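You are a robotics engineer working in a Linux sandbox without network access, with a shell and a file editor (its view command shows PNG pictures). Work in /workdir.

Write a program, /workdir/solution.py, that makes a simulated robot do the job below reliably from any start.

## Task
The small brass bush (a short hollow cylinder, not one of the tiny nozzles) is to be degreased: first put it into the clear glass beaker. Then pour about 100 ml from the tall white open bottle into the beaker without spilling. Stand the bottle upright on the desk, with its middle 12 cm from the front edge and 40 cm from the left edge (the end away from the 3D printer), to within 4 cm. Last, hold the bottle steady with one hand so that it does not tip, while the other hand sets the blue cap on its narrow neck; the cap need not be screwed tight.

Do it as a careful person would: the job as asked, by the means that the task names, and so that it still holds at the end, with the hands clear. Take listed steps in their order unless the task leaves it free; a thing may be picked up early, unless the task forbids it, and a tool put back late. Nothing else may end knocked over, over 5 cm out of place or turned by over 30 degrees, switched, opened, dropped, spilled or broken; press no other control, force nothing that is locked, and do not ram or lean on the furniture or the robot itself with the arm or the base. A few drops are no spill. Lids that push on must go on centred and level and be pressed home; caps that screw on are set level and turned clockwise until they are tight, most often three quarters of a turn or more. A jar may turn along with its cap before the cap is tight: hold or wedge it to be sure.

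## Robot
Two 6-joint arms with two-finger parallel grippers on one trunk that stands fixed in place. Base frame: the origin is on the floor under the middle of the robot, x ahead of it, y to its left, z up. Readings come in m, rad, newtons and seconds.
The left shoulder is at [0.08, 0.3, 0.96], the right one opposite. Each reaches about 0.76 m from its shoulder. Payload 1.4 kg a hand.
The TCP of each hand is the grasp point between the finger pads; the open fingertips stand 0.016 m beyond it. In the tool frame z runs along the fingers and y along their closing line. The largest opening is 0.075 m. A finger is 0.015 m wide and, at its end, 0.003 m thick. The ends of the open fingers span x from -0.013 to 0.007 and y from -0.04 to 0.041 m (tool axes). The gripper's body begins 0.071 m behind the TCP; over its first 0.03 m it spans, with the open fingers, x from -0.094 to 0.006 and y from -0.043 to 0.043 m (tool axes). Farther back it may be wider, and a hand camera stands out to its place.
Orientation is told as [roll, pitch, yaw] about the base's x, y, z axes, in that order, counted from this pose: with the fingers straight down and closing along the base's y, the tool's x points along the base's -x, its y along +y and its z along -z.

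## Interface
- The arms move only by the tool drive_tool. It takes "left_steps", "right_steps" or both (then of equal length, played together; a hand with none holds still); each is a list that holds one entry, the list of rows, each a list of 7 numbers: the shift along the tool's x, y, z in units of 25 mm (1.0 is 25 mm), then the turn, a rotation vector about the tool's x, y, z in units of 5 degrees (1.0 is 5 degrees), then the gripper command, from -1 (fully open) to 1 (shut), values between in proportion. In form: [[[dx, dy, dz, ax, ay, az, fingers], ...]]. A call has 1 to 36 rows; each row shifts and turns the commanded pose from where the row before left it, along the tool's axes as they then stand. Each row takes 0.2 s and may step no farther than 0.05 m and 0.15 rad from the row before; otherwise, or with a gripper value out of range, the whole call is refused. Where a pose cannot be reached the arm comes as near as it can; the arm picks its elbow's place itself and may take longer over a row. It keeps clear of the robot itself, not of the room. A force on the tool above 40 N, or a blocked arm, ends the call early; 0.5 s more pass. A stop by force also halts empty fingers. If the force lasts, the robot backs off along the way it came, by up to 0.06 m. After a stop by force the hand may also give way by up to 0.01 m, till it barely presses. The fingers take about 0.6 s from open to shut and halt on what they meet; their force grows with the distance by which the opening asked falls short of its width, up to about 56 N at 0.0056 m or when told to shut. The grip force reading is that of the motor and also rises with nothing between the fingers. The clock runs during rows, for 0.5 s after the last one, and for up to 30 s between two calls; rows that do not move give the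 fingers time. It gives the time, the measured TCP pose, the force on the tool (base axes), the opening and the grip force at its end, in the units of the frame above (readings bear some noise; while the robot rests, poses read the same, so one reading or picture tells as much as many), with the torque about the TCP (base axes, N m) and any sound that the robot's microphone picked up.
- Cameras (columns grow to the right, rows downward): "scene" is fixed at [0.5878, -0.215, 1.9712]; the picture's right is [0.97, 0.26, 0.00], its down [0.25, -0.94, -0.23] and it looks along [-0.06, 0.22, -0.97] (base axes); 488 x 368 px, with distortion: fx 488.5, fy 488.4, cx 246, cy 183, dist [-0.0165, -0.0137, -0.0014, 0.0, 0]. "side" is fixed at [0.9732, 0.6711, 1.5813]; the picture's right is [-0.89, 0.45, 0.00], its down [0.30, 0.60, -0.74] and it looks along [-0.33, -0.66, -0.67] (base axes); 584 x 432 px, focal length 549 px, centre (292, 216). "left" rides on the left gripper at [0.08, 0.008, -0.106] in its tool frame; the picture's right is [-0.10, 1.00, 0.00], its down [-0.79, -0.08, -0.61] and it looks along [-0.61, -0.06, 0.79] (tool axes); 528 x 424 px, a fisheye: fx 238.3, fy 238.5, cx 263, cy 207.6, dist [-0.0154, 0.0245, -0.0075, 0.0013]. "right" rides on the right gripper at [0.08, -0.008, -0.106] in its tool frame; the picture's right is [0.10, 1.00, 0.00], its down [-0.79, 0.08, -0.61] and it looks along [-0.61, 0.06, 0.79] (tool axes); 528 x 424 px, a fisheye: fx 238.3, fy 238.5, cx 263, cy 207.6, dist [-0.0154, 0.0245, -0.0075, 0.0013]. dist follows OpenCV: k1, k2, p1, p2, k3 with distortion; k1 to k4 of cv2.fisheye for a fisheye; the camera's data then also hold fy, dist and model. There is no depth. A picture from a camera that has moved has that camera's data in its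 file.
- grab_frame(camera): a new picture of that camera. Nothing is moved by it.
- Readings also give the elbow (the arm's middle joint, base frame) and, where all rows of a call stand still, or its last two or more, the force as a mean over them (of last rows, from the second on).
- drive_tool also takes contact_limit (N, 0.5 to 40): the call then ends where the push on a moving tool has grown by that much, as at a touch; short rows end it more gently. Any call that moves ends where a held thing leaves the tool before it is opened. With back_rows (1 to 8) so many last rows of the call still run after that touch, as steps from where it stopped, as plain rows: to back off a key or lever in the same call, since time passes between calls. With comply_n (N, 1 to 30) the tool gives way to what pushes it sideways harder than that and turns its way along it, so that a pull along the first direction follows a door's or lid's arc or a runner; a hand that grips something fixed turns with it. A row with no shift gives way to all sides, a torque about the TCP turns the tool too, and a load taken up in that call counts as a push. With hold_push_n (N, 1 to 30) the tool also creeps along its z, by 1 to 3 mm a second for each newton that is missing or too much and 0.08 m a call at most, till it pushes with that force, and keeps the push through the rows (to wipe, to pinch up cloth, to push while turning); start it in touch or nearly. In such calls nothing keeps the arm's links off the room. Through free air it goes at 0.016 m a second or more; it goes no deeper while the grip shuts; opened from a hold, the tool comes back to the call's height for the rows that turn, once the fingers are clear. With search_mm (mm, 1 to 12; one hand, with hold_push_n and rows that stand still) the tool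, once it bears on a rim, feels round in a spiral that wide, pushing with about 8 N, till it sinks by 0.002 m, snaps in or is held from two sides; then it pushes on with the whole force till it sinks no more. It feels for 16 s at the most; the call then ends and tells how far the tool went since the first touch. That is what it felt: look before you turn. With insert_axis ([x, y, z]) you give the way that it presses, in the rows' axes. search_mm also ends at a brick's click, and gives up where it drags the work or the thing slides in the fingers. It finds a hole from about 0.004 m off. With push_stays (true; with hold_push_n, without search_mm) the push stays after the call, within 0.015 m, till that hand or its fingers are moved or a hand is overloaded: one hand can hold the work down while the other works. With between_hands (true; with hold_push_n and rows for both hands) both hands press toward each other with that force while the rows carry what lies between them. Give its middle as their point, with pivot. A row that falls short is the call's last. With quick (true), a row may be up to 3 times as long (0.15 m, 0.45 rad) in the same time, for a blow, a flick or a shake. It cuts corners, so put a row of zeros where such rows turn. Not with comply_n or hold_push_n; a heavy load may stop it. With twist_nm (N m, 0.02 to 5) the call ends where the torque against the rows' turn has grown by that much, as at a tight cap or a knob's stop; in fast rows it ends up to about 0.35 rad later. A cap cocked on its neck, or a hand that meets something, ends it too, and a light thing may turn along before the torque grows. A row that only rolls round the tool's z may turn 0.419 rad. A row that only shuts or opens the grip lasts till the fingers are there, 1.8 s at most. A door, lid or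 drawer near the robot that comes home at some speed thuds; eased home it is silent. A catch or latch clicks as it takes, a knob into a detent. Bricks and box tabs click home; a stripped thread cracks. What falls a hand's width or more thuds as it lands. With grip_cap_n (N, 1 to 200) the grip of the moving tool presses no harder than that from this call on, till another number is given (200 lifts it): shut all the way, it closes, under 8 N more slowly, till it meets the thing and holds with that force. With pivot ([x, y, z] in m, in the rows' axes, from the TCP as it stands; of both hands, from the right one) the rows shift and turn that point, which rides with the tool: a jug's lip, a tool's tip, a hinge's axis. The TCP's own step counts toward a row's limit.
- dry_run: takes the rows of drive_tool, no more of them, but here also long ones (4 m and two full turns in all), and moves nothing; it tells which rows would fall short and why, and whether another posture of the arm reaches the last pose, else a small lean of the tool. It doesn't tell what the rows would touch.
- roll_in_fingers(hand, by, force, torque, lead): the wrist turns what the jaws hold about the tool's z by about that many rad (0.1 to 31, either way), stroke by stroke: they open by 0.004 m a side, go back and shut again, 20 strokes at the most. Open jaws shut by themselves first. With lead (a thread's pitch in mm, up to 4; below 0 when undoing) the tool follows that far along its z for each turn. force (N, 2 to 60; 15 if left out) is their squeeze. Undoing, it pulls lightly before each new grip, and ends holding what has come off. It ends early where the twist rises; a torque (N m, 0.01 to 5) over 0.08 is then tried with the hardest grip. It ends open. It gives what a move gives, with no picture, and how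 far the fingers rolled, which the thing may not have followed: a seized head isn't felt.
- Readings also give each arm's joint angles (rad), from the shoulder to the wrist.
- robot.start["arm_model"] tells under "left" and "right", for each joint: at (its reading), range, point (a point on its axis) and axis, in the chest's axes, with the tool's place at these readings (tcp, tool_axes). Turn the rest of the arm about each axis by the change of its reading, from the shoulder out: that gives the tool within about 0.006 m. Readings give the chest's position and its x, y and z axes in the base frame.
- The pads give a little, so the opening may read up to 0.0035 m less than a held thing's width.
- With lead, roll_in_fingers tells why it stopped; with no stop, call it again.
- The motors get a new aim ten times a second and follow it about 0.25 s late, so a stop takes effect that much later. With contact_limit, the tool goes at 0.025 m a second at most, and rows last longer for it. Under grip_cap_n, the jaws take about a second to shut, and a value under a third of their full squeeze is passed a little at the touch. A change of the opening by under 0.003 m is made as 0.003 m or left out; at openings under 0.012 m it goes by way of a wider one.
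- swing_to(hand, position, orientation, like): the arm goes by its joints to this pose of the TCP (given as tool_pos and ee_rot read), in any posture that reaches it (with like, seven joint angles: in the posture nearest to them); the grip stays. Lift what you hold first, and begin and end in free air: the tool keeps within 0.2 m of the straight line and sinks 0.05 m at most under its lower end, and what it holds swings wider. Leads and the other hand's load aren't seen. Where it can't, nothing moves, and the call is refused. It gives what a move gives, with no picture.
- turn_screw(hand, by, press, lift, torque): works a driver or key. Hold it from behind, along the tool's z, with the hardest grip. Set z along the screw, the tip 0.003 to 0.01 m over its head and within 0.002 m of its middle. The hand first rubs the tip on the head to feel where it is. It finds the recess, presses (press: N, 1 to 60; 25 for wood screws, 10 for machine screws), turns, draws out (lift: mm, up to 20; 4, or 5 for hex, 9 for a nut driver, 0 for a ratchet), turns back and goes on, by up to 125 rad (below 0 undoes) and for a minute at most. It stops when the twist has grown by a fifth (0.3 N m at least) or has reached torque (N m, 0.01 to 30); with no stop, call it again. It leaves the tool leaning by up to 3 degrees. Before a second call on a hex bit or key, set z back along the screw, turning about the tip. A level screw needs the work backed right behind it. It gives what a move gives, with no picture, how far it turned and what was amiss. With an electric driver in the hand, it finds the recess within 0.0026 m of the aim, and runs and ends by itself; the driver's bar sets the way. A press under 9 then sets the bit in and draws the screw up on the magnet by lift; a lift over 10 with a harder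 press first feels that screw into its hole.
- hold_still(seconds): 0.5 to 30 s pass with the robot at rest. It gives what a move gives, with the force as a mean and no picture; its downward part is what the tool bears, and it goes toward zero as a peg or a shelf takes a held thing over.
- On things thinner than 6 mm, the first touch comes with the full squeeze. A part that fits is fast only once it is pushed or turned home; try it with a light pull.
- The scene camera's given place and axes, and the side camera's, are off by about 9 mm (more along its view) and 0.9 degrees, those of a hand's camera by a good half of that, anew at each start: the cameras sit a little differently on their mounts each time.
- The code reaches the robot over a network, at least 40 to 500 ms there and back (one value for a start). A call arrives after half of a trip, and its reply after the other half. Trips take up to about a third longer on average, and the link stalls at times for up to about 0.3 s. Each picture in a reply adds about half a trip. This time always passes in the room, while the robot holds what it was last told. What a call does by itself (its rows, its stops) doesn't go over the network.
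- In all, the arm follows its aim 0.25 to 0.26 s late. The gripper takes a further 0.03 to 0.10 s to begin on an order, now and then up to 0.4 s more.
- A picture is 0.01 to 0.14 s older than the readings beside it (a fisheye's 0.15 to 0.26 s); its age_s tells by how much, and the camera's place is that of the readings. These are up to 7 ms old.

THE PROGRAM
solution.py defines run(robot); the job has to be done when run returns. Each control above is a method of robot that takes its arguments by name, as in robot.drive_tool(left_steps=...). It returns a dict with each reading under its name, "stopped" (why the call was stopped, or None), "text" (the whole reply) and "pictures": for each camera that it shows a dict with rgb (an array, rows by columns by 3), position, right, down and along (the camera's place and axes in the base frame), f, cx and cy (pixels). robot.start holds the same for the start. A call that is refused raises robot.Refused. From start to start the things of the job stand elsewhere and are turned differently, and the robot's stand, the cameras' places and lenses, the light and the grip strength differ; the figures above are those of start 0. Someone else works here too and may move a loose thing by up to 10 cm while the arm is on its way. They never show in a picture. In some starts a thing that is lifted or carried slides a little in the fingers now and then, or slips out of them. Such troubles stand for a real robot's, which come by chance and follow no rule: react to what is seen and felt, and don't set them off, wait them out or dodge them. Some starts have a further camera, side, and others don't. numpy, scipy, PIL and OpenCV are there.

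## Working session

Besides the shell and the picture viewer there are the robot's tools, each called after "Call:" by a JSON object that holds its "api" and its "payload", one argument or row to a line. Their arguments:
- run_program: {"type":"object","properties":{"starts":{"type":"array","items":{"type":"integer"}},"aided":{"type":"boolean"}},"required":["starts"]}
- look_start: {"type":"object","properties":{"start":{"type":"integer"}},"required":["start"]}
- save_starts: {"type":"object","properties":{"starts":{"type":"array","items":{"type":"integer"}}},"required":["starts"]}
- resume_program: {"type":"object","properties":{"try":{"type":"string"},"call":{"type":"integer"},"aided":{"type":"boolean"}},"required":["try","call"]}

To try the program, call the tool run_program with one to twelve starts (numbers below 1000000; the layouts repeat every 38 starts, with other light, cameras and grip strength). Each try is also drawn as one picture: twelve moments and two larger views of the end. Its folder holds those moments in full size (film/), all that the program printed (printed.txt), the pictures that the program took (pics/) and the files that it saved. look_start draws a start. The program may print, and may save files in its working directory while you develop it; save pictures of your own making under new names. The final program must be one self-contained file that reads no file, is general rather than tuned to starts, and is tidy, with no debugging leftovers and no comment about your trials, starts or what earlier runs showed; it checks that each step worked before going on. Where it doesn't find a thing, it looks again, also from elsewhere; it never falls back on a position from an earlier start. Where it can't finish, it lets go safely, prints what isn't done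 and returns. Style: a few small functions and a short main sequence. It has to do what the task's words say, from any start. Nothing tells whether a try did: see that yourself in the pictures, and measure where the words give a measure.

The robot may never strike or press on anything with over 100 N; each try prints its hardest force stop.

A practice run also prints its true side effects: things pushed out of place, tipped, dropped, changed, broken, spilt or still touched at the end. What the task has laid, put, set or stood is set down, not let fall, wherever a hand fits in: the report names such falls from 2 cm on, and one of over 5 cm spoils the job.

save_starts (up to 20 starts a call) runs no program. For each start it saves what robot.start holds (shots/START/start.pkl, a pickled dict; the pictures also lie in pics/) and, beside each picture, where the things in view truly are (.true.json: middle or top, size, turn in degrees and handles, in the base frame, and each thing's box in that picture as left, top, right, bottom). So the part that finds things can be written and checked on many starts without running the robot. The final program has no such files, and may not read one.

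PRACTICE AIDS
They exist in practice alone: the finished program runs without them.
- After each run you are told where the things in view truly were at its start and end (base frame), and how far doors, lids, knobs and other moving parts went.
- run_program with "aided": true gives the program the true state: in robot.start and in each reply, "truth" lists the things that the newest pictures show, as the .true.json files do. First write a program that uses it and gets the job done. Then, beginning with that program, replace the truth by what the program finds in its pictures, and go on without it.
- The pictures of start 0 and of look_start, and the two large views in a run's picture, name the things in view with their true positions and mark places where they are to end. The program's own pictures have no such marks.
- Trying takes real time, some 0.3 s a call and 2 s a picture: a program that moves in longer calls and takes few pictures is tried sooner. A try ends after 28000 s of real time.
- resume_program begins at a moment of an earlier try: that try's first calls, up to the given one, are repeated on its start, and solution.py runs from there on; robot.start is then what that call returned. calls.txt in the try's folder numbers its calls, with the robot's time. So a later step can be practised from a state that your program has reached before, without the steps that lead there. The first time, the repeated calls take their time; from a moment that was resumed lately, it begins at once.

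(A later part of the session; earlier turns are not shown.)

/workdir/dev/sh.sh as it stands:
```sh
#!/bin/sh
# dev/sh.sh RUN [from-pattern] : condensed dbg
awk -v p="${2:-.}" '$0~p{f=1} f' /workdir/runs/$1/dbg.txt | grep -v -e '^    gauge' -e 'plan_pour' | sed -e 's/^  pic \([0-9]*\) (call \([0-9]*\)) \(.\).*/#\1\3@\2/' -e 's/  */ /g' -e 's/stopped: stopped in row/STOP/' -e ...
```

```bash
cd /workdir; sh dev/sh.sh 035_start253 2>/dev/null | tail -n +118 | head -90; cat dev/src/60_cap.py dev/src/70_main.py
```

```text
 land [-1.5 -0.6 -1.7] elbow 101.0
 land [-0.5 -2 -3.1]
 down [-0.5 -2 1.9]
 opened [2.5 -2.6 6.7]
#56l@354  watch bottle 0.66 0.7 [2.5 -0.9 0.8]
 plan_steady 0.23 (array([-85, 85]), np.float64(0.097))
 plan_steady 0.23 (array([-85, 85]), np.float64(0.097))
#57l@361  watch bottle 0.54 0.66 [0.2 2.4 -0.8]
#58l@366  glance bottle 0.59 0.77 [0.3 1.2 1.1] elbow 92.0
 at [0.3 -0.3 -0.5]
#59l@372  glance bottle 0.57 0.73 [0.3 2.6 -0.4] elbow 87.0
 at [-2.4 -0.5 -1.5]
 forward [0.2 0.98 -0]
 true cap est-true [1.5 1.6 -0.1] tilt 1 cap-neck [2 -4 28.5] 0
#60r@385  hold [2.8 -6.2 -3.6] [1.1 0.5 -1.3] 0.48
 true cap est-true [6.2 -4.2 0.1] tilt 1 cap-neck [2 -4 28.5] 0
#61r@387  neck [-4.8 0.3 1.4] 0.69 cap off [8.7 -6.2 27.7] elbow 42.0
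 true cap est-true [6.8 -6.2 0.5] tilt 2 cap-neck [-8 4 15.5] 0
#62r@391  neck [-0.3 -1.5 -0.1] 0.63 cap off [-1.4 1.6 15.1] elbow 48.0
 true cap est-true [7.8 -7.5 -0.1] tilt 1 cap-neck [-8 3 8.5] 0
#63r@395  neck [0 -1.7 -0.5] 0.66 cap off [-0.5 1 8] elbow 52.0
 true cap est-true [7.1 -7.5 0.3] tilt 1 cap-neck [-7 3 -0.5] 0
#64r@398  neck [-0 -0.4 -1] 0.6 cap off [-0.4 1.5 0.4] elbow 53.0
 hold [-2.7 8.4 4.9] [-0.1 2.6 0.3] 0.59
 gap [-7.2 8.9 -0.5]
 true cap est-true [7.3 -7.6 0.2] tilt 2 cap-neck [-7 3 -0.5] 0
#65r@401  neck [0.1 0.1 -0] 0.58 cap off [-0.4 1.3 0.3] elbow 53.0
 hold [-2.8 8.3 4.8] [0.1 2.5 0] 0.58
 gap [-7.1 8.6 -0.4]
 true cap est-true [7.4 -7.5 0] tilt 2 cap-neck [-7 3 -0.5] 0
#66r@404  neck [0.4 0.2 -0.2] 0.58 cap off [-0.7 1.2 0.3] elbow 53.0
 hold [-2.7 7.7 3.9] [0.1 1.1 -0] 0.5
 gap [-7.1 7.7 0.2]
 true cap est-true [6.8 -6.5 -0] tilt 2 cap-neck [-6 3 -0.5] 0
#67r@407  neck [-0.4 0.7 -0.3] 0.58 cap off [-0.1 1.5 0.6] elbow 53.0
 hold [1 6.8 -0.7] [0.8 4.3 -0.8] 0.47
 gap [-7 2 0.5]
 true cap est-true [6.7 -5.5 -0.2] tilt 2 cap-neck [-6 3 -0.5] 0
#68r@410  neck [-0.6 0.7 0.1] 0.58 cap off [0.4 1.7 0.3] elbow 52.0
 hold [-2.6 8.4 3.5] [0 0.5 0] 0.49
 gap [-6.7 7.9 0.3]
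 true cap est-true [6.9 -6 -0.1] tilt 2 cap-neck [-6 4 -0.5] 0
#69r@413  neck [0.6 0.1 0.1] 0.59 cap off [-0 1.9 0.3] elbow 52.0
 hold [-2.8 8 4.7] [0.2 2.6 -0.1] 0.55
 gap [-6.4 9.1 -0.4]
 true cap est-true [6.9 -5.4 -0.2] tilt 2 cap-neck [-7 4 -0.5] 0
#70r@416  neck [-0.4 0.6 -0.1] 0.58 cap off [0.3 1.8 0.3] elbow 52.0
 hold [-3.7 8.5 4.3] [-1.6 -0.7 1.8] 0.47
 gap [-6.5 9.4 0.5]
 true cap est-true [6.5 -5.5 -1.1] tilt 2 cap-neck [-5 4 0.5] 0
#71r@419  neck [0.4 0.3 0] 0.58 cap off [1.3 2.4 0.3] elbow 51.0
 hold [-2.4 -7.3 0.1] [2.1 -4.7 -2.6] 0.38
 gap [8.9 2.1 1.8]
 true cap est-true [6.6 -5.3 -0.9] tilt 2 cap-neck [-5 5 0.5] 1
#72r@422  neck [-0.3 0.5 0.5] 0.59 cap off [1.5 3 0] elbow 51.0
 hold [-1.4 -6.9 0.1] [1.2 -2.1 -1.5] 0.37
 gap [8.5 2.1 0.8]
 true cap est-true [6.8 -5.1 -0.9] tilt 1 cap-neck [-5 5 0.5] 1
#73r@424  neck [0.2 0.1 0] 0.59 cap off [1.4 3.1 -0] elbow 51.0
 hold [-3 -7.4 0.4] [2.1 -4.8 -2.6] 0.32
 gap [9.2 3.4 1.8]
 forward [0.23 0.97 -0]
 true cap est-true [7.9 -7.8 0.5] tilt 2 cap-neck [-11 -5 25.5] 1
#74r@427  hold [0.8 -7.4 -1.4] [1.2 0 -1.4] 0.43
 true cap est-true [14.5 -11.2 0.8] tilt 2 cap-neck [-11 -5 25.5] 0
#75r@429  neck [2.6 1.3 2.1] 0.63 cap off [2.6 -11.1 24.7] elbow 47.0
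 true cap est-true [14 -8.6 0.2] tilt 4 cap-neck [-15 -3 16.5] 0
#76r@434  neck [-1.5 0.9 0.1] 0.68 cap off [-1.1 -7.2 15] elbow 48.0
 true cap est-true [12.3 -8.1 0.2] tilt 4 cap-neck [-14 -3 8.5] 0
#77r@437  neck [-1 0.7 -0.6] 0.68 cap off [-1.1 -7.5 7.6] elbow 51.0
 true cap est-true [12.5 -8.6 -0.3] tilt 3 cap-neck [-14 -1 1.5] 0
#78r@440  neck [-0.3 0.2 -0.7] 0.62 cap off [-0.8 -6.1 0.8] elbow 53.0
 hold [-4.8 -4.8 1.5] [3.2 -6.3 -4.4] 0.25
 gap [-0.8 -6.1 0.8]
 true cap est-true [11.9 -8.6 0.1] tilt 3 cap-neck [-13 0 0.5] 0
#79r@443  neck [-0.2 -0.1 0.1] 0.62 cap off [-0.2 -5 0.1] elbow 54.0
 hold [-2.2 -4.9 2.2] [2.5 6.4 -2.3] 0.26
 gap [-0.2 -5 0.1]
 true cap est-true [12.4 -7.8 -0.4] tilt 3 cap-neck [-15 -1 1.5] 0
#80r@446  neck [-0.1 0.2 -0.1] 0.63 cap off [-1.6 -5.5 0.7] elbow 54.0
 hold [1.1 -4.6 -0.7] [1.1 5.4 -0.7] 0.29
 gap [-1.6 -5.5 0.7]
 true cap est-true [13.2 -8.5 -0.4] tilt 3 cap-neck [-16 0 1.5] 0
#81r@449  neck [0.2 0.1 -0.3] 0.62 cap off [-2 -5.3 1] elbow 54.0
 hold [-0.9 -6 1.6] [1.9 9.4 -1.3] 0.26
 gap [-2 -5.3 1]
 true cap est-true [12.5 -8.4 0.3] tilt 3 cap-neck [-15 0 0.5] 0
#82r@452  neck [-0.2 -0.1 0.1] 0.62 cap off [-1.6 -5.2 0.6] elbow 54.0
 hold [-1.2 -5.8 1.5] [2.3 8.8 -1.8] 0.24
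 gap [-1.6 -5.2 0.6]


# ---------------------------------------------------------------- the cap

SEAT_DEPTH = 0.009          # how far the cap sinks over the neck
CAP_RELEASE = 0.045         # the opening that lets go of it


def on_neck(gap):
    return shift(np.multiply.outer(BOTTLE.height + np.asarray(gap), Z))


def plan_seat(scene, arm, hold, steadying):
    """What speaks against the best way to bring the cap onto the neck in plain sight, and the cap's spin in it.

    steadying gives the joint angles of the other arm.
    """
    spot, spins = scene.spots[BOTTLE], turn(Z, radians(np.arange(0, 360, 6)))
    ways = shift(spot) @ on_neck([0.025, -SEAT_DEPTH]) @ spins[:, None] @ inv(hold)
    space = scene.space(arm, [BOTTLE], other=(steadying, Hand(2 * BOTTLE.radius, spacing=0.008)))
    sight = space.sight_gaps(place(ways[:, 1] @ arm.mount), spot + 0.135 * Z)
    faults = (risk(space.margins(ways, Hand(CAP_RELEASE, CAP, hold, 0.012))) + np.exp(-sight.clip(0) / 0.012)
              + 0.02 * abs(arm.joints_for(ways[:, 0])[:, 4]))
    return best_of(faults, spins)


def plan_steady(scene, arm, hold):
    """What speaks against the other hand's best grasp of the bottle while this arm brings the cap; and its way."""
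    holder, best = scene.partner(arm), (np.inf, None)
    for tilt, height in ((85, 0.104), (90, 0.109), (85, 0.097), (90, 0.104), (80, 0.091), (75, 0.083)):
        for fault, way in zip(*side_grasps(scene, holder, BOTTLE, tilt, height, -0.005)):
            if fault < min(best[0], 0.7):
                fault += plan_seat(scene, arm, hold, holder.joints_for(shift(scene.spots[BOTTLE]) @ way[-1]))[0]
                best = (fault, way) if fault < best[0] else best
    DBG('  plan_steady', round(best[0], 2), best[1] is not None and (np.degrees([np.arctan2(best[1][-1][1, 2], best[1][-1][0, 2]), np.arccos(-best[1][-1][2, 2])]).round(), best[1][-1][2, 3].round(3)))
    return best


def plan_cap(scene):
    """The arm, the opening and the way to a grasp of the cap that also serves for setting it on, a flat one at best."""
    spot, later, options = scene.spots[CAP], copy(scene), []
    later.spots = {BEAKER: scene.spots[BEAKER], BOTTLE: scene.corner + GOAL}
    for tilts in ((48,), (53,), (35, 42), (0, 15, 25)):
        for arm in scene.free_arms():
            faults, ways = pinches(arm, CAP, spot, 0.055, tilts, (0,))
            fault, way = best_of(faults + risk(scene.space(arm, [CAP]).margins(shift(spot) @ ways, Hand(0.055))), ways)
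            if fault < np.inf:
                options.append((fault + min(plan_steady(later, arm, inv(way[-1]))[0], 1.5), arm, 0.055, way))
                DBG('  plan_cap', round(fault, 2), arm.name, 'tilt', np.degrees(np.arccos(-way[-1][2, 2])).round())
        if any(option[0] < 0.6 for option in options):
            break
    return choose(options, 'the cap is out of reach')[1:]


def sight_neck(arm, view, bottle):
    """The bottle's pose, as the hand that brings the cap sees it."""
    view = view.without(carry(arm.pose @ arm.hold, thing_points(CAP)), 2)
    for _ in range(2):
        pose, _, share = measure([view], BOTTLE, bottle, (0.004, 0.004, 0.003), 0.005, spans=(10, 6, 3, 2))
        DBG('  neck', (1e3 * place(pose - bottle)).round(1), round(share, 2), 'cap off', (1e3 * (place(arm.pose @ arm.hold) - place(pose @ on_neck(0)))).round(1), 'elbow', np.degrees(arm.joints[2]).round())
        if share > 0.42:
            return pose
        bottle = shift(search([view], BOTTLE, place(bottle)[:2] - 0.025, place(bottle)[:2] + 0.025, 5)[0])
    raise Setback('the neck is not in plain sight')


def seat_cap(scene, arm, spin, start):
    """Lays the cap on the neck, start ahead of its middle, and edges it along the line of sight. Tells if it sank."""
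    bottle = shift(scene.spots[BOTTLE])
    forward = unit(place(bottle - arm.pose @ arm.mount) * [1, 1, 0])
    DBG('  forward', forward.round(2))

    def tool(gap, ahead=start):
        return shift(place(bottle @ on_neck(gap)) + ahead * forward) @ spin @ inv(arm.hold)

    def depth():
        nonlocal bottle
        view = arm.look()
        with suppress(Setback):
            bottle = sight_neck(arm, view, bottle)
        gap = place(sight_load(arm, view) - bottle @ on_neck(0))
        DBG('  gap', (1e3 * gap).round(1))
        return -gap[2]

    arm.glide(tool(0.03))
    check_hold(arm)
    for gap in (0.015, 0.007):
        bottle = sight_neck(arm, arm.look(), bottle)
        arm.settle(tool(gap), 0.001, 4)
    bottle = sight_neck(arm, arm.look(), bottle)
    scene.spots[BOTTLE] = on_desk(place(bottle))
    if not at_goal(scene):
        raise Setback('the bottle has been pushed from its place')
    arm.follow(arm.joints_for(tool(-0.002)), 0.1)
    for ahead in (0, 0, 0.001, 0.002, 0.003, 0.004, 0.005, 0.006):
        if depth() > SEAT_DEPTH / 3:
            break
        arm.press(tool(0, start + ahead), 0.001 if ahead else 0.003)
    for _ in range(3):
        if not SEAT_DEPTH / 3 < depth() < 0.9 * SEAT_DEPTH:
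            break
        arm.press(arm.pose, 0.003)
    return depth() > 0.55 * SEAT_DEPTH


def cap_shows(view, cap):
    """Whether the cap shows at about this pose."""
    _, _, share = measure([view], CAP, cap, 0.004, 0.02, spans=(12, 8, 5, 3, 2))
    DBG('  cap_shows', round(share, 2))
    return share > 0.3


def take_cap(scene):
    """Gives the arm that holds the cap. A grasp that leaves the other hand little room is made anew."""
    arm = scene.holder(CAP)
    if arm and plan_steady(scene, arm, arm.hold)[0] > 1.1:
        set_down(scene, arm, scene.corner + DESK_MIDDLE, 0.12)
        withdraw(scene)
    arm = pick_up(scene, CAP, plan_cap, 22)
    withdraw(scene)
    return arm


def steady_bottle(scene, holder, way):
    """Holds the standing bottle fast. Gives the pose to which the hand can back off."""
    holder.open()
    foot = close_in(scene, holder, BOTTLE, way)
    holder.squeeze(25)
    scene.spots[BOTTLE] = on_desk(place(holder.pose @ inv(way[-1])))      # the hand may have shifted it
    if holder.opening < 1.6 * BOTTLE.radius:
        raise Setback('the bottle is not held')
    return shift(foot) @ way[0]


def set_cap(scene):
    stand_bottle(scene)
    withdraw(scene)
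    arm = take_cap(scene)
    holder = scene.partner(arm)
    _, way = choose([plan_steady(scene, arm, arm.hold)], 'the two hands have no room at the bottle')
    clear = steady_bottle(scene, holder, way)
    _, spin = choose([plan_seat(scene, arm, arm.hold, holder.joints)], 'the two hands have no room at the bottle')
    scene.travel(arm, shift(scene.spots[BOTTLE]) @ on_neck(0.03) @ spin @ inv(arm.hold))
    if not any(seat_cap(scene, arm, spin, start) for start in (0, -0.006, -0.003)):
        raise Setback('the cap does not sink over the neck')
    cap = arm.pose @ arm.hold
    arm.open(CAP_RELEASE)
    arm.glide(shift(0.035 * Z) @ arm.pose)
    on_bottle = cap_shows(arm.look(), cap)
    scene.park(arm)
    holder.open()
    holder.glide(clear, 0.02)
    if not (on_bottle or cap_shows(holder.look(), cap)):
        raise Setback('the cap is not seen on the bottle')
    scene.loose.remove(CAP)


# ---------------------------------------------------------------- the job

STEPS = ((drop_bush, 'put the bush into the beaker'), (pour, 'pour 100 ml into the beaker'),
         (stand_bottle, 'stand the bottle at its place'), (set_cap, 'set the cap on the bottle'))


def attempt(scene, step, tries=8):
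    """Does a step; after a setback it clears the hands away, finds what is lost and begins the step anew."""
    for setbacks in range(tries):
        scene.setbacks = setbacks
        try:
            withdraw(scene)
            for thing in scene.loose:
                if thing not in scene.spots and not scene.holder(thing):
                    scene.seek(thing)
            return step(scene)
        except (Setback, Slip) as setback:
            print(f'Setback: {setback}.')
            DBG('SETBACK', setback)
            if setbacks == tries - 1:
                raise


def let_go(scene):
    """Sets down whatever is still held and clears the hands away."""
    for _ in range(3):
        with suppress(Trouble, Slip):
            withdraw(scene)
            for arm in scene.arms:
                if arm.load is not None:
                    set_down(scene, arm, scene.corner + DESK_MIDDLE, 0.12)
                    withdraw(scene)
            return


def run(robot):
    scene = Scene([Arm(robot, 'left'), Arm(robot, 'right')])
    remaining = list(STEPS)
    try:
        survey(scene)
        DBG(scene.corner, [len(a.tips) for a in scene.arms])
        while remaining:
            attempt(scene, remaining[0][0])
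            remaining.pop(0)
        print('The job is done.')
    except Exception as trouble:        # whatever it is, the hands have to let go safely
        print(f'Stopped: {trouble}. Not done: ' + '; '.join(words for _, words in remaining) + '.')
        DBG('TROUBLE', trouble)
    let_go(scene)
```

```bash
cd /workdir; diff -u dev/src_v2/60_cap.py dev/src/60_cap.py; sh dev/sh.sh 035_start237 2>/dev/null | sed -n '/ down /,$p' | head -70
```

```text
--- dev/src_v2/60_cap.py	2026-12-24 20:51:38.835022395 +0000
+++ dev/src/60_cap.py	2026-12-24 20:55:07.117967316 +0000
@@ -28,7 +28,7 @@
     """What speaks against the other hand's best grasp of the bottle while this arm brings the cap; and its way."""
     holder, best = scene.partner(arm), (np.inf, None)
     for tilt, height in ((85, 0.104), (90, 0.109), (85, 0.097), (90, 0.104), (80, 0.091), (75, 0.083)):
-        for fault, way in zip(*side_grasps(scene, holder, tilt, height, -0.005)):
+        for fault, way in zip(*side_grasps(scene, holder, BOTTLE, tilt, height, -0.005)):
             if fault < min(best[0], 0.7):
                 fault += plan_seat(scene, arm, hold, holder.joints_for(shift(scene.spots[BOTTLE]) @ way[-1]))[0]
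                 best = (fault, way) if fault < best[0] else best
@@ -64,9 +64,9 @@
     raise Setback('the neck is not in plain sight')
 
 
-def seat_cap(arm, foot, spin, start):
+def seat_cap(scene, arm, spin, start):
     """Lays the cap on the neck, start ahead of its middle, and edges it along the line of sight. Tells if it sank."""
-    bottle = shift(foot)
+    bottle = shift(scene.spots[BOTTLE])
     forward = unit(place(bottle - arm.pose @ arm.mount) * [1, 1, 0])
     DBG('  forward', forward.round(2))
 
@@ -88,6 +88,9 @@
         bottle = sight_neck(arm, arm.look(), bottle)
         arm.settle(tool(gap), 0.001, 4)
     bottle = sight_neck(arm, arm.look(), bottle)
+    scene.spots[BOTTLE] = on_desk(place(bottle))
+    if not at_goal(scene):
+        raise Setback('the bottle has been pushed from its place')
     arm.follow(arm.joints_for(tool(-0.002)), 0.1)
     for ahead in (0, 0, 0.001, 0.002, 0.003, 0.004, 0.005, 0.006):
         if depth() > SEAT_DEPTH / 3:
@@ -138,7 +141,7 @@
     clear = steady_bottle(scene, holder, way)
     _, spin = choose([plan_seat(scene, arm, arm.hold, holder.joints)], 'the two hands have no room at the bottle')
     scene.travel(arm, shift(scene.spots[BOTTLE]) @ on_neck(0.03) @ spin @ inv(arm.hold))
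-    if not any(seat_cap(arm, scene.spots[BOTTLE], spin, start) for start in (0, -0.006, -0.003)):
+    if not any(seat_cap(scene, arm, spin, start) for start in (0, -0.006, -0.003)):
         raise Setback('the cap does not sink over the neck')
     cap = arm.pose @ arm.hold
     arm.open(CAP_RELEASE)
 down [-0.2 0.6 -0.7]
 opened [0.4 1 0.3]
#56r@345  watch bottle 0.56 0.65 [-0.6 0.6 -0.6]
 plan_steady 0.99 (array([72, 85]), np.float64(0.104))
 plan_steady 0.99 (array([72, 85]), np.float64(0.104))
#57r@351  watch bottle 0.55 0.55 [-1.8 -2 -3.5]
#58r@353  glance bottle 0.54 0.54 [-1 -3.3 -3] elbow 107.0
 at [-0 0.4 0.1]
#59r@362  glance bottle 0.58 0.73 [0.5 1.2 3] elbow 104.0
 at [0.1 -0.3 -0.3]
 forward [0.52 -0.86 -0]
 true cap est-true [3.7 2.5 9.7] tilt 2 cap-neck [-4 -4 19.5] 0
#60l@373  hold [3.6 -2.8 3] [-0.3 0.9 0.4] 0.69
 true cap est-true [1.9 0.7 5] tilt 2 cap-neck [-4 -4 18.5] 0
#61l@375  neck [1.9 2.5 5.2] 0.55 cap off [-3.8 -4.5 18.8] elbow 32.0
 true cap est-true [1.8 1.7 4.2] tilt 1 cap-neck [-1 -1 15.5] 0
#62l@381  neck [0.2 2.2 -0.6] 0.57 cap off [-1.1 -3 15.6] elbow 38.0
 true cap est-true [0.5 1.4 4] tilt 1 cap-neck [2 2 7.5] 0
#63l@387  neck [-1.3 -0.3 -0.5] 0.56 cap off [1.9 -0.1 7.9] elbow 42.0
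 true cap est-true [-0.5 1.8 3.6] tilt 1 cap-neck [2 2 1.5] 0
#64l@390  neck [-0.5 -0.3 -0.7] 0.57 cap off [1.6 0.7 2.1] elbow 45.0
 hold [-0.2 0.2 1] [-0.3 2.1 0.4] 0.72
 gap [2.2 0 1.7]
 true cap est-true [0 1.5 4.2] tilt 1 cap-neck [1 2 0.5] 0
#65l@393  neck [-0.1 -0.2 0] 0.56 cap off [1.2 0.6 1.7] elbow 45.0
 hold [-0.3 0.2 0.9] [-0.3 1.6 0.3] 0.79
 gap [1.9 0 1.4]
 true cap est-true [-0.4 1.2 4.4] tilt 1 cap-neck [0 1 -1.5] 0
#66l@396  neck [-0.3 0.6 -0.2] 0.55 cap off [-0 -1.3 0.1] elbow 45.0
 hold [-0.9 -0.1 2] [0 1.1 -0.1] 0.74
 gap [1.1 -3.2 -0.3]
 true cap est-true [0.5 1.7 4.1] tilt 1 cap-neck [-1 1 -3.5] 0
#67l@399  neck [0.6 -0 0.4] 0.51 cap off [-0.8 -0.8 -2.6] elbow 45.0
 hold [0.3 0.2 0.7] [-0.6 3.3 0.8] 0.72
 gap [-0.4 -1 -3.2]
 true cap est-true [0.5 1.7 4.2] tilt 1 cap-neck [-1 1 -3.5] 0
#68l@401  neck [-0 -0 -0] 0.51 cap off [-0.7 -0.8 -2.4] elbow 46.0
 hold [0.1 -0 1.3] [-0.6 3.4 0.7] 0.73
 gap [-0.2 -1.6 -3.2]
 true cap est-true [-0 1.6 4.1] tilt 1 cap-neck [-1 1 -3.5] 0
#69l@404  neck [-0.4 -0 -0.1] 0.51 cap off [-0.7 -0.9 -2.4] elbow 46.0
 hold [0.3 0.1 0.6] [-0.6 3.1 0.8] 0.73
 gap [-0.5 -1.1 -3.1]
 true cap est-true [-0.5 1 3.5] tilt 1 cap-neck [0 1 -2.5] 0
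#70l@407  neck [0 -0.4 -0.3] 0.51 cap off [-0.3 -1.2 -1.8] elbow 46.0
 hold [-0.2 0.1 1.1] [-0.3 2.2 0.3] 0.72
 gap [0.4 -1.9 -2.2]
 true cap est-true [-0.6 0.8 3.4] tilt 1 cap-neck [0 1 -2.5] 0
#71l@409  neck [0 0 -0] 0.51 cap off [-0.4 -1.3 -1.9] elbow 46.0
 hold [-0.3 0.2 1.3] [-0.3 2.3 0.3] 0.73
 gap [0.4 -2.2 -2.4]
 forward [0.51 -0.86 -0]
 true cap est-true [1.8 4.1 4.6] tilt 1 cap-neck [-4 5 19.5] 0
#72l@412  hold [-0.6 0.3 -0.4] [0.1 -1.7 -0.1] 0.58
 true cap est-true [2.1 4.4 5.6] tilt 1 cap-neck [-4 5 19.5] 0
#73l@414  neck [1.3 2.4 4.7] 0.62 cap off [-3.8 3.5 20.9] elbow 42.0
 true cap est-true [2.7 3.9 4.7] tilt 3 cap-neck [-5 8 10.5] 0
#74l@420  neck [-0.4 -0.2 0.1] 0.67 cap off [-4.1 6.2 11] elbow 39.0
 true cap est-true [1.8 3.2 4.9] tilt 3 cap-neck [-3 7 7.5] 0
#75l@426  neck [-0.8 -0.8 -0.5] 0.66 cap off [-2.2 5.1 8.6] elbow 41.0
 true cap est-true [1.1 3.3 4.5] tilt 2 cap-neck [-2 7 0.5] 0
#76l@429  neck [-0.5 0.3 -0.6] 0.59 cap off [-2.2 4.9 1.9] elbow 44.0
 hold [0.1 -0.2 2] [-0.2 3.6 0.3] 0.72
 gap [-1.5 3.5 0.6]
 true cap est-true [0.8 3.9 4.3] tilt 2 cap-neck [-1 6 0.5] 0
#77l@432  neck [-0.1 -0 -0.2] 0.62 cap off [-1.3 4.5 1.8] elbow 45.0
 hold [-0.1 -0.3 2.1] [-0.3 3.7 0.3] 0.72
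 gap [-0.5 2.9 0.6]
 true cap est-true [0.3 2.9 4.2] tilt 2 cap-neck [-1 6 0.5] 0
#78l@435  neck [-0.9 -0.6 -0.4] 0.6 cap off [-0.8 4.1 2.1] elbow 45.0
```

```bash
cd /workdir; sh dev/sh.sh 035_start253 2>/dev/null | tail -n 45; cat dev/src/25_arm.py; grep -n "def check_hold" -A32 dev/src/*.py; grep -n "def sight_load" -A22 dev/src/*.py
```

```text
 gap [-0.5 -2.5 -0.4]
 true cap est-true [19 -13.1 -3.2] tilt 9 cap-neck [-19 5 1.5] 0
#95r@492  neck [0.1 0.1 -0.2] 0.57 cap off [-0.5 -2.6 -0.3] elbow 67.0
 hold [-0.9 2.1 -0.4] [-3.6 -2.7 5.2] 0.04
 gap [-0.5 -2.6 -0.3]
 true cap est-true [19 -12.1 -3.5] tilt 9 cap-neck [-19 5 1.5] 0
#96r@495  neck [-0.5 1.2 -0.1] 0.57 cap off [-0.1 -2.9 -0.5] elbow 66.0
 hold [0.5 2.2 -0.1] [-1.4 -3.1 1.8] 0.08
 gap [-0.1 -2.9 -0.5]
 true cap est-true [17.6 -10.6 -3.5] tilt 9 cap-neck [-18 4 1.5] 0
#97r@498  neck [-0.3 1.6 0.1] 0.52 cap off [-0.2 -3.1 -0.6] elbow 66.0
 hold [0.1 -2.5 -0.6] [1.8 0.7 -2.7] 0.05
 gap [-0.2 -3.1 -0.6]
 true cap est-true [18.2 -10.5 -3.4] tilt 9 cap-neck [-19 5 1.5] 0
#98r@501  neck [0.2 0.6 0] 0.53 cap off [0.2 -2.8 -0.5] elbow 67.0
 hold [0.1 -2.2 -0.5] [1.3 0.4 -1.9] 0.05
 gap [0.2 -2.8 -0.5]
 true cap est-true [17.6 -9.9 -3.2] tilt 9 cap-neck [-18 6 1.5] 1
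#99r@504  neck [0.5 0.8 0.5] 0.49 cap off [0.1 -1.1 -0.7] elbow 67.0
 hold [0 -2.6 -0.7] [2.3 0.9 -3.4] 0.05
 gap [0.1 -1.1 -0.7]
 true cap est-true [18.1 -9.8 -2.4] tilt 8 cap-neck [-19 8 1.5] 2
#100r@507  neck [0.6 1.4 0.1] 0.49 cap off [-0.1 0.4 -0.1] elbow 66.0
 hold [0.1 -3 -0.8] [1 0.4 -1.5] 0.02
 gap [-0.1 0.4 -0.1]
 true cap est-true [18.1 -9.4 -3.4] tilt 8 cap-neck [-19 8 2.5] 2
#101r@509  neck [0.1 -0.1 -0] 0.5 cap off [-0.3 0.6 -0.1] elbow 66.0
 hold [-0.6 -3 -1.6] [-0.1 -0.2 0.1] 0.06
 gap [-0.3 0.6 -0.1]
SETBACK the cap does not sink over the neck
 plan_steady 0.56 (array([-85, 90]), np.float64(0.109))
 plan_steady 0.56 (array([-85, 90]), np.float64(0.109))
#102l@519  watch bottle 0.54 0.55 [6 6.4 -2.2]
#103l@525  glance bottle 0.45 0.56 [0.5 4.3 -2.6] elbow 92.0
 at [0.5 0.1 0.6]
#104l@531  glance bottle 0.48 0.59 [-1.3 -1.9 3.1] elbow 87.0
 at [0.1 0.4 -0.8]
TROUBLE the two hands have no room at the bottle
 true cap est-true [12.5 -14.7 -2] tilt 8
#105r@547  hold [-5.2 -2 2.8] [3.3 -4.5 -5.6] 0.22
 above [-2.1 -0.1 2.5]
 land [-0.6 -0.2 -4.2] elbow 70.0
 land [2.6 2.8 -1.6]
 down [2.6 2.8 3.4]
 opened [2.3 2.1 0.3]


# ---------------------------------------------------------------- arms

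FULL_OPENING = 0.075
PLAY = radians([0.23, 0.62, 0.3, 0.3, 0.33, 0.27])      # by how much each soft joint trails its command
SAG = radians([0, 0.65, 0.55, 1.3, 0, 0])               # how far the bottle's weight draws each joint down


@dataclass
class Hand:
    """How wide a hand is open, what it holds, that thing's pose in the tool's frame, and how finely to model it."""
    opening: float = FULL_OPENING
    load: Thing = None
    hold: np.ndarray = None
    spacing: float = 0.032


class Arm:
    """One arm. Joint angles are as read; poses are true ones, by the calibration so far."""

    def __init__(self, robot, name):
        self.robot, self.name = robot, name
        self.side = 1 if name == 'left' else -1
        self.base = np.array([0.06, 0.3 * self.side, 0.96])
        self.errors, self.tips = np.zeros(len(USUAL_ERRORS)), []
        self.note(robot.start)
        self.mount = inv(skeleton(self.base, self.joints)[1]) @ camera_pose(robot.start['pictures'][name])
        self.home, self.aim, self.grip = self.joints, self.joints, -1.0
        self.load, self.hold = None, None       # the held thing and its pose in the tool's frame
        self.misses = 0                         # grasps in a row that came up empty

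    def note(self, reply):
        bearing = Rotation.from_euler('xyz', reply[f'{self.name}_ee_rot']).as_rotvec()
        self.joints = solve_joints(self.base, shift(reply[f'{self.name}_tool_pos']) @ turn(bearing) @ turn(Y, np.pi))
        self.opening, self.time = reply[f'{self.name}_grip_width'], reply['time']

    @property
    def pose(self):
        return arm_model(self.base, self.joints, self.errors)[1]

    @property
    def hand(self):
        return Hand(self.opening, self.load, self.hold)

    @property
    def holds(self):
        """Whether the fingers are still as far apart as the load is wide."""
        return self.load is not None and self.opening > 1.6 * self.load.radius - 0.003

    def azimuth(self, spot):
        return np.arctan2(spot[1] - self.base[1], spot[0] - self.base[0])

    def joints_for(self, poses):
        joints = solve_joints(self.base + self.errors[15:], poses)
        return joints - joint_errors(joints, self.errors)

    def room(self, poses):
        """About how far each pose is within reach."""
        joints = self.joints_for(poses)
        above = 0.1 * (joints - JOINT_LOW)
        above[..., 2] = 0.002 + (np.cos(LEAST_BEND / 2) - np.cos((joints[..., 2] - ELBOW_KINK).clip(0) / 2)) / 2
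        return np.minimum(above, 0.1 * (JOINT_HIGH - joints)).min(-1)

    def paced(self, way, speed):
        """One set of joint angles for each row along a way, which starts and ends gently."""
        way = np.concatenate([np.linspace(a, b, 8) for a, b in zip(way, way[1:])])
        tools, steps = skeleton(self.base, way)[1], abs(np.diff(way, axis=0))
        moves = inv(tools[:-1]) @ tools[1:]
        effort = np.max([steps.max(1) / 0.1, steps[:, 2] / (0.15 * np.maximum(way[1:, 2] - ELBOW_KINK, 0.2)),
                         norm(place(moves), axis=1) / 0.035, norm(rotation_vector(moves), axis=1) / 0.12], 0)
        effort = np.r_[0, np.cumsum(effort / speed + 1e-9)]
        index = np.arange(int(effort[-1]) + 1)
        if len(index) > 2:
            index = np.arange(len(index) + 2)
        pace = np.minimum(np.minimum(index + 1, len(index) - index), 3)
        return np.stack([np.interp(np.cumsum(pace) / pace.sum() * effort[-1], effort, q) for q in way.T], -1)

    def drive(self, aims, **options):
        """Commands these joint angles, one set a row. Tells whether all rows ran."""
        for first in range(0, len(aims), 36):
            tools = skeleton(self.base, np.vstack([self.aim, aims[first:first + 36]]))[1]
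            moves = inv(tools[:-1]) @ tools[1:]
            rows = np.c_[place(moves) / 0.025, rotation_vector(moves) / radians(5), np.full(len(moves), self.grip)]
            reply = self.robot.drive_tool(**{f'{self.name}_steps': [rows.tolist()]}, **options)
            self.note(reply)
            behind = norm(place(tools[-1] - skeleton(self.base, self.joints)[1]))
            astray = 'out of reach' in reply['text'] or behind > 0.045
            halted = reply['stopped'] or astray
            self.aim = self.joints if halted else aims[first:first + 36][-1]
            if astray and not reply['stopped']:
                self.aim_at(reply)
            if self.load is not None and not self.holds:
                lost, self.load = self.load, None
                raise Slip(f'the {lost.name} has left the fingers')
            if halted:
                return False
        return True

    def aim_at(self, reply):
        """Commands the pose that was read. Rows are steps, so after one fell short the command has to be known anew."""
        position, bearing, joints = (reply[f'{self.name}_{key}'] for key in ('tool_pos', 'ee_rot', 'joint angles'))
        with suppress(self.robot.Refused):
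            self.note(self.robot.swing_to(hand=self.name, position=position, orientation=bearing, like=joints))

    def command(self, aims, speed):
        aims = solve_joints(self.base, skeleton(self.base, aims)[1], LEAST_BEND)
        return self.drive(self.paced(np.vstack([self.aim, aims.clip(JOINT_LOW - 0.025, JOINT_HIGH + 0.025)]), speed))

    def follow(self, way, speed=1.0):
        """Goes through these joint angles. The command leads each joint by as much as it trails."""
        way, sag = np.vstack([self.joints, way]), SAG * (self.load is BOTTLE)
        leads = [(self.aim + sag - self.joints).clip(-PLAY - 0.02, PLAY + 0.02)]
        for step in np.diff(way, axis=0):
            usual = PLAY * np.clip(step / 0.005, -1, 1)
            afresh = abs(step) > np.where((usual - leads[-1]) * step > 0, 0.001, 0.02)
            leads.append(np.where(afresh, usual, leads[-1]))
        return self.command(way - sag + [leads[1], *leads[1:]], speed)

    def press(self, pose, depth):
        """Edges toward the pose's place in plan and pushes deeper by depth. Gives how far the hand has sunk."""
        height = place(self.pose)[2]
        self.command(self.aim - self.joints + self.joints_for(shift(Z * (height - depth - place(pose)[2])) @ pose), 0.1)
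        return height - place(self.pose)[2]

    def reach(self, poses, speed):
        """Goes through these poses, and on to the last if it is stopped on the way."""
        way = self.joints_for(poses).reshape(-1, 6)
        for _ in range(3):
            if self.follow(way, speed):
                return
            way = way[min(abs(way - self.joints).max(1).argmin() + 1, len(way) - 1):]
        raise Trouble(f'the {self.name} arm is blocked')

    def settle(self, pose, within=0.002, tries=5):
        """Corrects the command until the hand is at the pose."""
        for _ in range(tries):
            if norm(place(self.pose - pose)) < within and norm(rotation_vector(inv(pose) @ self.pose)) < 10 * within:
                break
            self.follow(self.joints_for(pose))

    def glide(self, pose, stride=1.0, speed=0.5):
        """Goes straight to the pose, aiming anew after each stride. Tells whether nothing stopped it."""
        return all(self.follow(self.joints_for(line(self.pose, goal)), speed) for goal in line(self.pose, pose, stride))

    def land(self, pose):
        """Sinks from a pose just above the desk until the hand, or its load, rests on it lightly."""
        self.follow(self.joints_for(shift(-0.005 * Z) @ pose), 0.1)
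        DBG('  land', (1e3 * place(self.pose - pose)).round(1), 'elbow', np.degrees(self.joints[2]).round())
        for _ in range(3):
            sunk = self.press(pose, 0.004)
            DBG('  land', (1e3 * place(self.pose - pose)).round(1))
            if sunk < 0.002:
                break

    def rise(self):
        """Goes straight up out of the things on the desk, as far as the arm reaches."""
        poses = shift(np.outer(np.arange(0.02, DESK_HEIGHT + 0.23 - place(self.pose)[2], 0.02), Z)) @ self.pose
        poses = poses[np.cumprod(self.room(poses) > 0).astype(bool)]
        if len(poses):
            self.follow(self.joints_for(poses), 0.7)

    def rest(self, rows=1, **options):
        return self.drive(np.tile(self.aim, (rows, 1)), **options)

    def open(self, width=FULL_OPENING):
        self.grip = max(1 - 2 * width / FULL_OPENING, -1.0)
        self.load = None
        self.rest(2)

    def squeeze(self, force):
        self.grip = 1.0
        if not self.rest(5, grip_cap_n=force):
            self.rest(5, grip_cap_n=force)

    def look(self, rows=1):
        if rows:
            self.rest(rows)
        return View(self, self.robot.grab_frame(camera=self.name)['pictures'][self.name], self.opening)
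dev/src/50_bottle.py:131:def check_hold(arm):
dev/src/50_bottle.py-132-    view = arm.look()
dev/src/50_bottle.py-133-    arm.hold = inv(arm.pose) @ sight_load(arm, view)
dev/src/50_bottle.py-134-
dev/src/50_bottle.py-135-
dev/src/50_bottle.py-136-def capacity(angle):
dev/src/50_bottle.py-137-    """The most millilitres that stay in the bottle when it is tipped by so many degrees."""
dev/src/50_bottle.py-138-    x, y, z = grid(*[np.arange(-0.0325, 0.033, 0.001)] * 2, np.arange(0.002, BOTTLE.height, 0.002))
dev/src/50_bottle.py-139-    inside = np.hypot(x, y) < np.interp(z, *np.transpose(BOTTLE.profile)[::-1]) - 0.001
dev/src/50_bottle.py-140-    over_lip = (z - BOTTLE.height) * np.cos(radians(angle)) - (x - NECK) * np.sin(radians(angle))
dev/src/50_bottle.py-141-    return 0.002 * np.clip(0.5 - over_lip[inside] / 0.001, 0, 1).sum()
dev/src/50_bottle.py-142-
dev/src/50_bottle.py-143-
dev/src/50_bottle.py-144-def fill(arm, watcher, gauge, tool):
dev/src/50_bottle.py-145-    """Tips the bottle little by little until the beaker holds the wanted amount, and tips it back as it was."""
dev/src/50_bottle.py-146-    angle, poured, content = 55, 0.0, 0.0
dev/src/50_bottle.py-147-
dev/src/50_bottle.py-148-    def read(rows):
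dev/src/50_bottle.py-149-        """The gauge's reading, or what must have run out of the bottle by now if that is more."""
dev/src/50_bottle.py-150-        nonlocal content
dev/src/50_bottle.py-151-        seen = gauge.read(watcher.look(rows))
dev/src/50_bottle.py-152-        content = 0.0 if seen < 10 else content or seen + capacity(angle)
dev/src/50_bottle.py-153-        if angle > 76: DBG('    seen %.1f least %.1f content %.0f' % (seen, content - capacity(angle), content))
dev/src/50_bottle.py-154-        return max(seen, 0.95 * (content - capacity(angle)))
dev/src/50_bottle.py-155-
dev/src/50_bottle.py-156-    for _ in range(3):
dev/src/50_bottle.py-157-        rate, then = 0.0, arm.time
dev/src/50_bottle.py-158-        while poured + 0.9 * rate < WANTED_ML - 2 and angle < STEEPEST:
dev/src/50_bottle.py-159-            angle += np.clip((WANTED_ML + 4 - poured - 3 * rate) / 24, 0, 1.5) if poured > 3 else 2.5
dev/src/50_bottle.py-160-            arm.follow(arm.joints_for(tool(angle)), 0.5)
dev/src/50_bottle.py-161-            before, poured = poured, read(0)
dev/src/50_bottle.py-162-            rate, then = max(poured - before, 0) / (arm.time - then), arm.time
dev/src/50_bottle.py-163-            if angle > 76: DBG('  pour %.1f true %.1f ml %.1f rate %.1f t %.1f' % (angle, np.degrees(np.arccos((arm.pose @ arm.hold)[2, 2])), poured, rate, then), (1e3 * place(arm.pose @ arm.hold @ shift([0, 0, .155]) - tool(angle) @ arm.hold @ shift([0, 0, .155]))).round(1))
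dev/src/50_bottle.py:119:def sight_load(arm, view):
dev/src/50_bottle.py-120-    """The pose of what the hand holds, which may have slid."""
dev/src/50_bottle.py-121-    expected, spans = arm.pose @ arm.hold, (12, 8, 5, 3, 2)
dev/src/50_bottle.py-122-    if arm.load is CAP:
dev/src/50_bottle.py-123-        fits = [measure([view.whole()], shape, expected, 0.004, 0.2, spans) for shape in (CAP_WALL, CAP)]
dev/src/50_bottle.py-124-    else:
dev/src/50_bottle.py-125-        fits = [measure([view], arm.load, expected, 0.003, 0.05, spans)]
dev/src/50_bottle.py-126-    pose, _, share = max(fits, key=lambda fit: fit[2])
dev/src/50_bottle.py-127-    DBG('    hold', (1e3 * place(inv(arm.pose) @ pose - arm.hold)).round(1), np.degrees(rotation_vector(inv(arm.pose) @ pose @ inv(arm.hold))).round(1), round(share, 2))
dev/src/50_bottle.py-128-    return pose if share > 0.3 else expected
dev/src/50_bottle.py-129-
dev/src/50_bottle.py-130-
dev/src/50_bottle.py-131-def check_hold(arm):
dev/src/50_bottle.py-132-    view = arm.look()
dev/src/50_bottle.py-133-    arm.hold = inv(arm.pose) @ sight_load(arm, view)
dev/src/50_bottle.py-134-
dev/src/50_bottle.py-135-
dev/src/50_bottle.py-136-def capacity(angle):
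dev/src/50_bottle.py-137-    """The most millilitres that stay in the bottle when it is tipped by so many degrees."""
dev/src/50_bottle.py-138-    x, y, z = grid(*[np.arange(-0.0325, 0.033, 0.001)] * 2, np.arange(0.002, BOTTLE.height, 0.002))
dev/src/50_bottle.py-139-    inside = np.hypot(x, y) < np.interp(z, *np.transpose(BOTTLE.profile)[::-1]) - 0.001
dev/src/50_bottle.py-140-    over_lip = (z - BOTTLE.height) * np.cos(radians(angle)) - (x - NECK) * np.sin(radians(angle))
dev/src/50_bottle.py-141-    return 0.002 * np.clip(0.5 - over_lip[inside] / 0.001, 0, 1).sum()
```

```bash
cd /workdir; ls runs/035_start253 runs/035_start253/pics | head -40; sh dev/sh.sh 035_start237 2>/dev/null | sed -n '/#78l/,$p' | grep -v "true cap\|hold \[" | head -90
```

```text
runs/035_start253:
calls.txt
dbg.txt
film
film.png
log.pkl
pics
printed.txt
solution.py

runs/035_start253/pics:
000_left.json
000_left.png
000_right.json
000_right.png
000_scene.json
000_scene.png
000_side.json
000_side.png
006_left.json
006_left.png
010_left.json
010_left.png
014_left.json
014_left.png
019_left.json
019_left.png
022_left.json
022_left.png
027_right.json
027_right.png
031_right.json
031_right.png
035_right.json
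035_right.png
040_right.json
040_right.png
043_right.json
043_right.png
052_left.json
#78l@435  neck [-0.9 -0.6 -0.4] 0.6 cap off [-0.8 4.1 2.1] elbow 45.0
 gap [-0.2 2.2 0.6]
#79l@438  neck [-0.2 -0.2 -0.1] 0.6 cap off [-0.7 3.9 2] elbow 45.0
 gap [-0.3 2.9 0.6]
#80l@441  neck [0.4 -0.8 0.6] 0.61 cap off [-4.4 7 2.1] elbow 43.0
 gap [-4.1 5.9 1.1]
#81l@444  neck [0.1 -0.6 -0] 0.6 cap off [-1.7 4.4 2.2] elbow 42.0
 gap [-1.1 3.5 1.1]
#82l@447  neck [-0.2 -0.4 -0] 0.6 cap off [1.2 2.3 2] elbow 41.0
 gap [1.5 1.2 1.1]
#83l@450  neck [0 0 -0.1] 0.59 cap off [0.4 0.9 2] elbow 40.0
 gap [1.2 -0.5 0.9]
#84l@453  neck [-0.2 -0.3 0.2] 0.54 cap off [-0.4 -0.6 1.4] elbow 40.0
 gap [-0.1 -1.3 0.3]
#85l@455  neck [-0 0.1 -0] 0.54 cap off [-0.5 -0.9 1.5] elbow 40.0
 gap [-0.1 -1.5 0.2]
 forward [0.52 -0.85 -0]
#87l@460  neck [2.2 -0.1 5] 0.6 cap off [-2.5 1.8 10] elbow 32.0
#88l@466  neck [-2.5 -0.3 -0.2] 0.62 cap off [1.1 2.4 15.6] elbow 39.0
#89l@470  neck [-1.6 -0.5 -0.1] 0.63 cap off [1 2.9 7] elbow 43.0
#90l@473  neck [-0.8 -0.1 -1.2] 0.56 cap off [-1 3.1 2.1] elbow 47.0
 gap [-0.8 1.8 1.6]
#91l@476  neck [0 -0.3 -0.1] 0.56 cap off [-0.5 2.9 1.1] elbow 48.0
 gap [-0.1 1.2 0.6]
#92l@479  neck [-0.1 -0.2 0.1] 0.56 cap off [-0.6 1.8 1] elbow 48.0
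 gap [-0.3 1.1 0.5]
#93l@482  neck [0.4 -0 -0.2] 0.55 cap off [-3.2 1.4 2.9] elbow 47.0
 gap [-2.5 0.4 2.3]
#94l@485  neck [0.2 0.2 0.7] 0.57 cap off [-0.8 -0.1 6.6] elbow 44.0
 gap [-1 -0.4 5.9]
#95l@488  neck [0.3 0.5 0.1] 0.58 cap off [-0.9 -0.3 6] elbow 44.0
 gap [-0.6 -1.1 5.5]
#96l@491  neck [0.7 -0.3 -0.3] 0.56 cap off [0.6 -1.1 5] elbow 42.0
 gap [0.4 -1.8 5.3]
#97l@494  neck [0 0 -0.2] 0.57 cap off [0.7 -1.1 4.5] elbow 42.0
 gap [0.4 -1.9 4.9]
#98l@497  neck [-0.1 -0.6 0.2] 0.54 cap off [2.1 -2.8 4.7] elbow 38.0
 gap [2.2 -3.2 4.7]
#99l@499  neck [0 -0 -0.1] 0.54 cap off [2.1 -2.8 4.7] elbow 38.0
 gap [1.3 -2 4.4]
SETBACK the cap does not sink over the neck
 plan_steady 0.66 (array([72, 85]), np.float64(0.104))
 plan_steady 0.66 (array([72, 85]), np.float64(0.104))
#100r@508  watch bottle 0.48 0.5 [-3.2 -6.1 -3.1]
#101r@511  glance bottle 0.5 0.56 [0.4 -5.9 -2.6] elbow 107.0
 at [-0.3 0.3 -0.2]
#102r@516  glance bottle 0.52 0.68 [-0.8 2.6 2.9] elbow 104.0
 at [0.3 -0.5 -0.8]
 forward [0.5 -0.87 -0]
#104l@530  neck [1.6 3.8 4.9] 0.6 cap off [-2.9 -3.5 22.5] elbow 37.0
#105l@536  neck [0.2 3.2 -0.8] 0.54 cap off [0.6 -2.7 16.6] elbow 46.0
#106l@541  neck [-0.4 -0.5 -0.2] 0.58 cap off [0.6 0.4 7.2] elbow 49.0
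#107l@544  neck [-0.5 -1 -0.9] 0.59 cap off [-0.1 1.5 0.7] elbow 52.0
 gap [0.4 0 1.6]
#108l@547  neck [-0.8 -0.5 -0.2] 0.56 cap off [0.9 0.1 1.6] elbow 51.0
 gap [1.1 -0.1 2]
#109l@550  neck [0.3 0.2 0.2] 0.57 cap off [0.7 0.4 -0.1] elbow 52.0
 gap [1.5 -0.6 0.9]
#110l@553  neck [-0.3 -0.8 -0.2] 0.58 cap off [0.9 0.7 0.1] elbow 52.0
 gap [1 -0.1 0.3]
#111l@556  neck [0.1 0 0.1] 0.56 cap off [2 -1.8 -0] elbow 49.0
 gap [2.5 -3.2 0.3]
#112l@559  neck [-0.3 0 0.1] 0.54 cap off [1.9 -2.8 0.1] elbow 50.0
 gap [2.7 -4.6 0.8]
#113l@562  neck [-0 -0.1 -0.2] 0.54 cap off [1.5 -3.1 0] elbow 49.0
 gap [2.2 -5.1 0.7]
#114l@565  neck [0.4 -0.1 0] 0.51 cap off [3 -4.4 0.1] elbow 48.0
 gap [3.6 -5.9 0.4]
#115l@568  neck [-0.1 -0 -0.1] 0.52 cap off [4.2 -5.3 0] elbow 47.0
 gap [4.5 -6.4 -0.1]
#116l@570  neck [-0 0.1 0] 0.52 cap off [4.2 -5.5 0] elbow 47.0
 gap [4.6 -6.6 0]
 forward [0.51 -0.86 -0]
#118l@575  neck [0.2 1 4.1] 0.6 cap off [-3.8 5.7 21.9] elbow 50.0
#119l@580  neck [-1.6 -2.1 -0.5] 0.57 cap off [-1.3 6.7 15.2] elbow 54.0
#120l@584  neck [-0.6 -0.8 -0] 0.56 cap off [-2.8 6.2 6.4] elbow 56.0
#121l@587  neck [0.1 -0.2 -1] 0.56 cap off [-3.9 5.6 -0.1] elbow 58.0
 gap [-3.1 4.7 0.5]
#122l@590  neck [-0 0 -0.3] 0.56 cap off [-3.2 4 0] elbow 58.0
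 gap [-2.6 3.5 0]
#123l@593  neck [0.1 0.4 0.1] 0.57 cap off [-2.6 3.4 -0.3] elbow 58.0
 gap [-1.7 2.4 -0]
#124l@596  neck [0.5 0.6 -0.3] 0.57 cap off [-2 2.6 -0.1] elbow 58.0
 gap [-1.1 1.7 0.1]
#125l@599  neck [0 0.1 0] 0.57 cap off [-1.9 2.6 -0.3] elbow 57.0
 gap [-1 1.1 0.1]
#126l@602  neck [0.3 0.3 0.2] 0.6 cap off [-1.2 1.9 0] elbow 56.0
 gap [-0.3 0.6 0.6]
#127l@605  neck [-0.4 -0.5 -0.2] 0.56 cap off [-1.1 2.2 0.1] elbow 56.0
 gap [-0.3 1 0.5]
```

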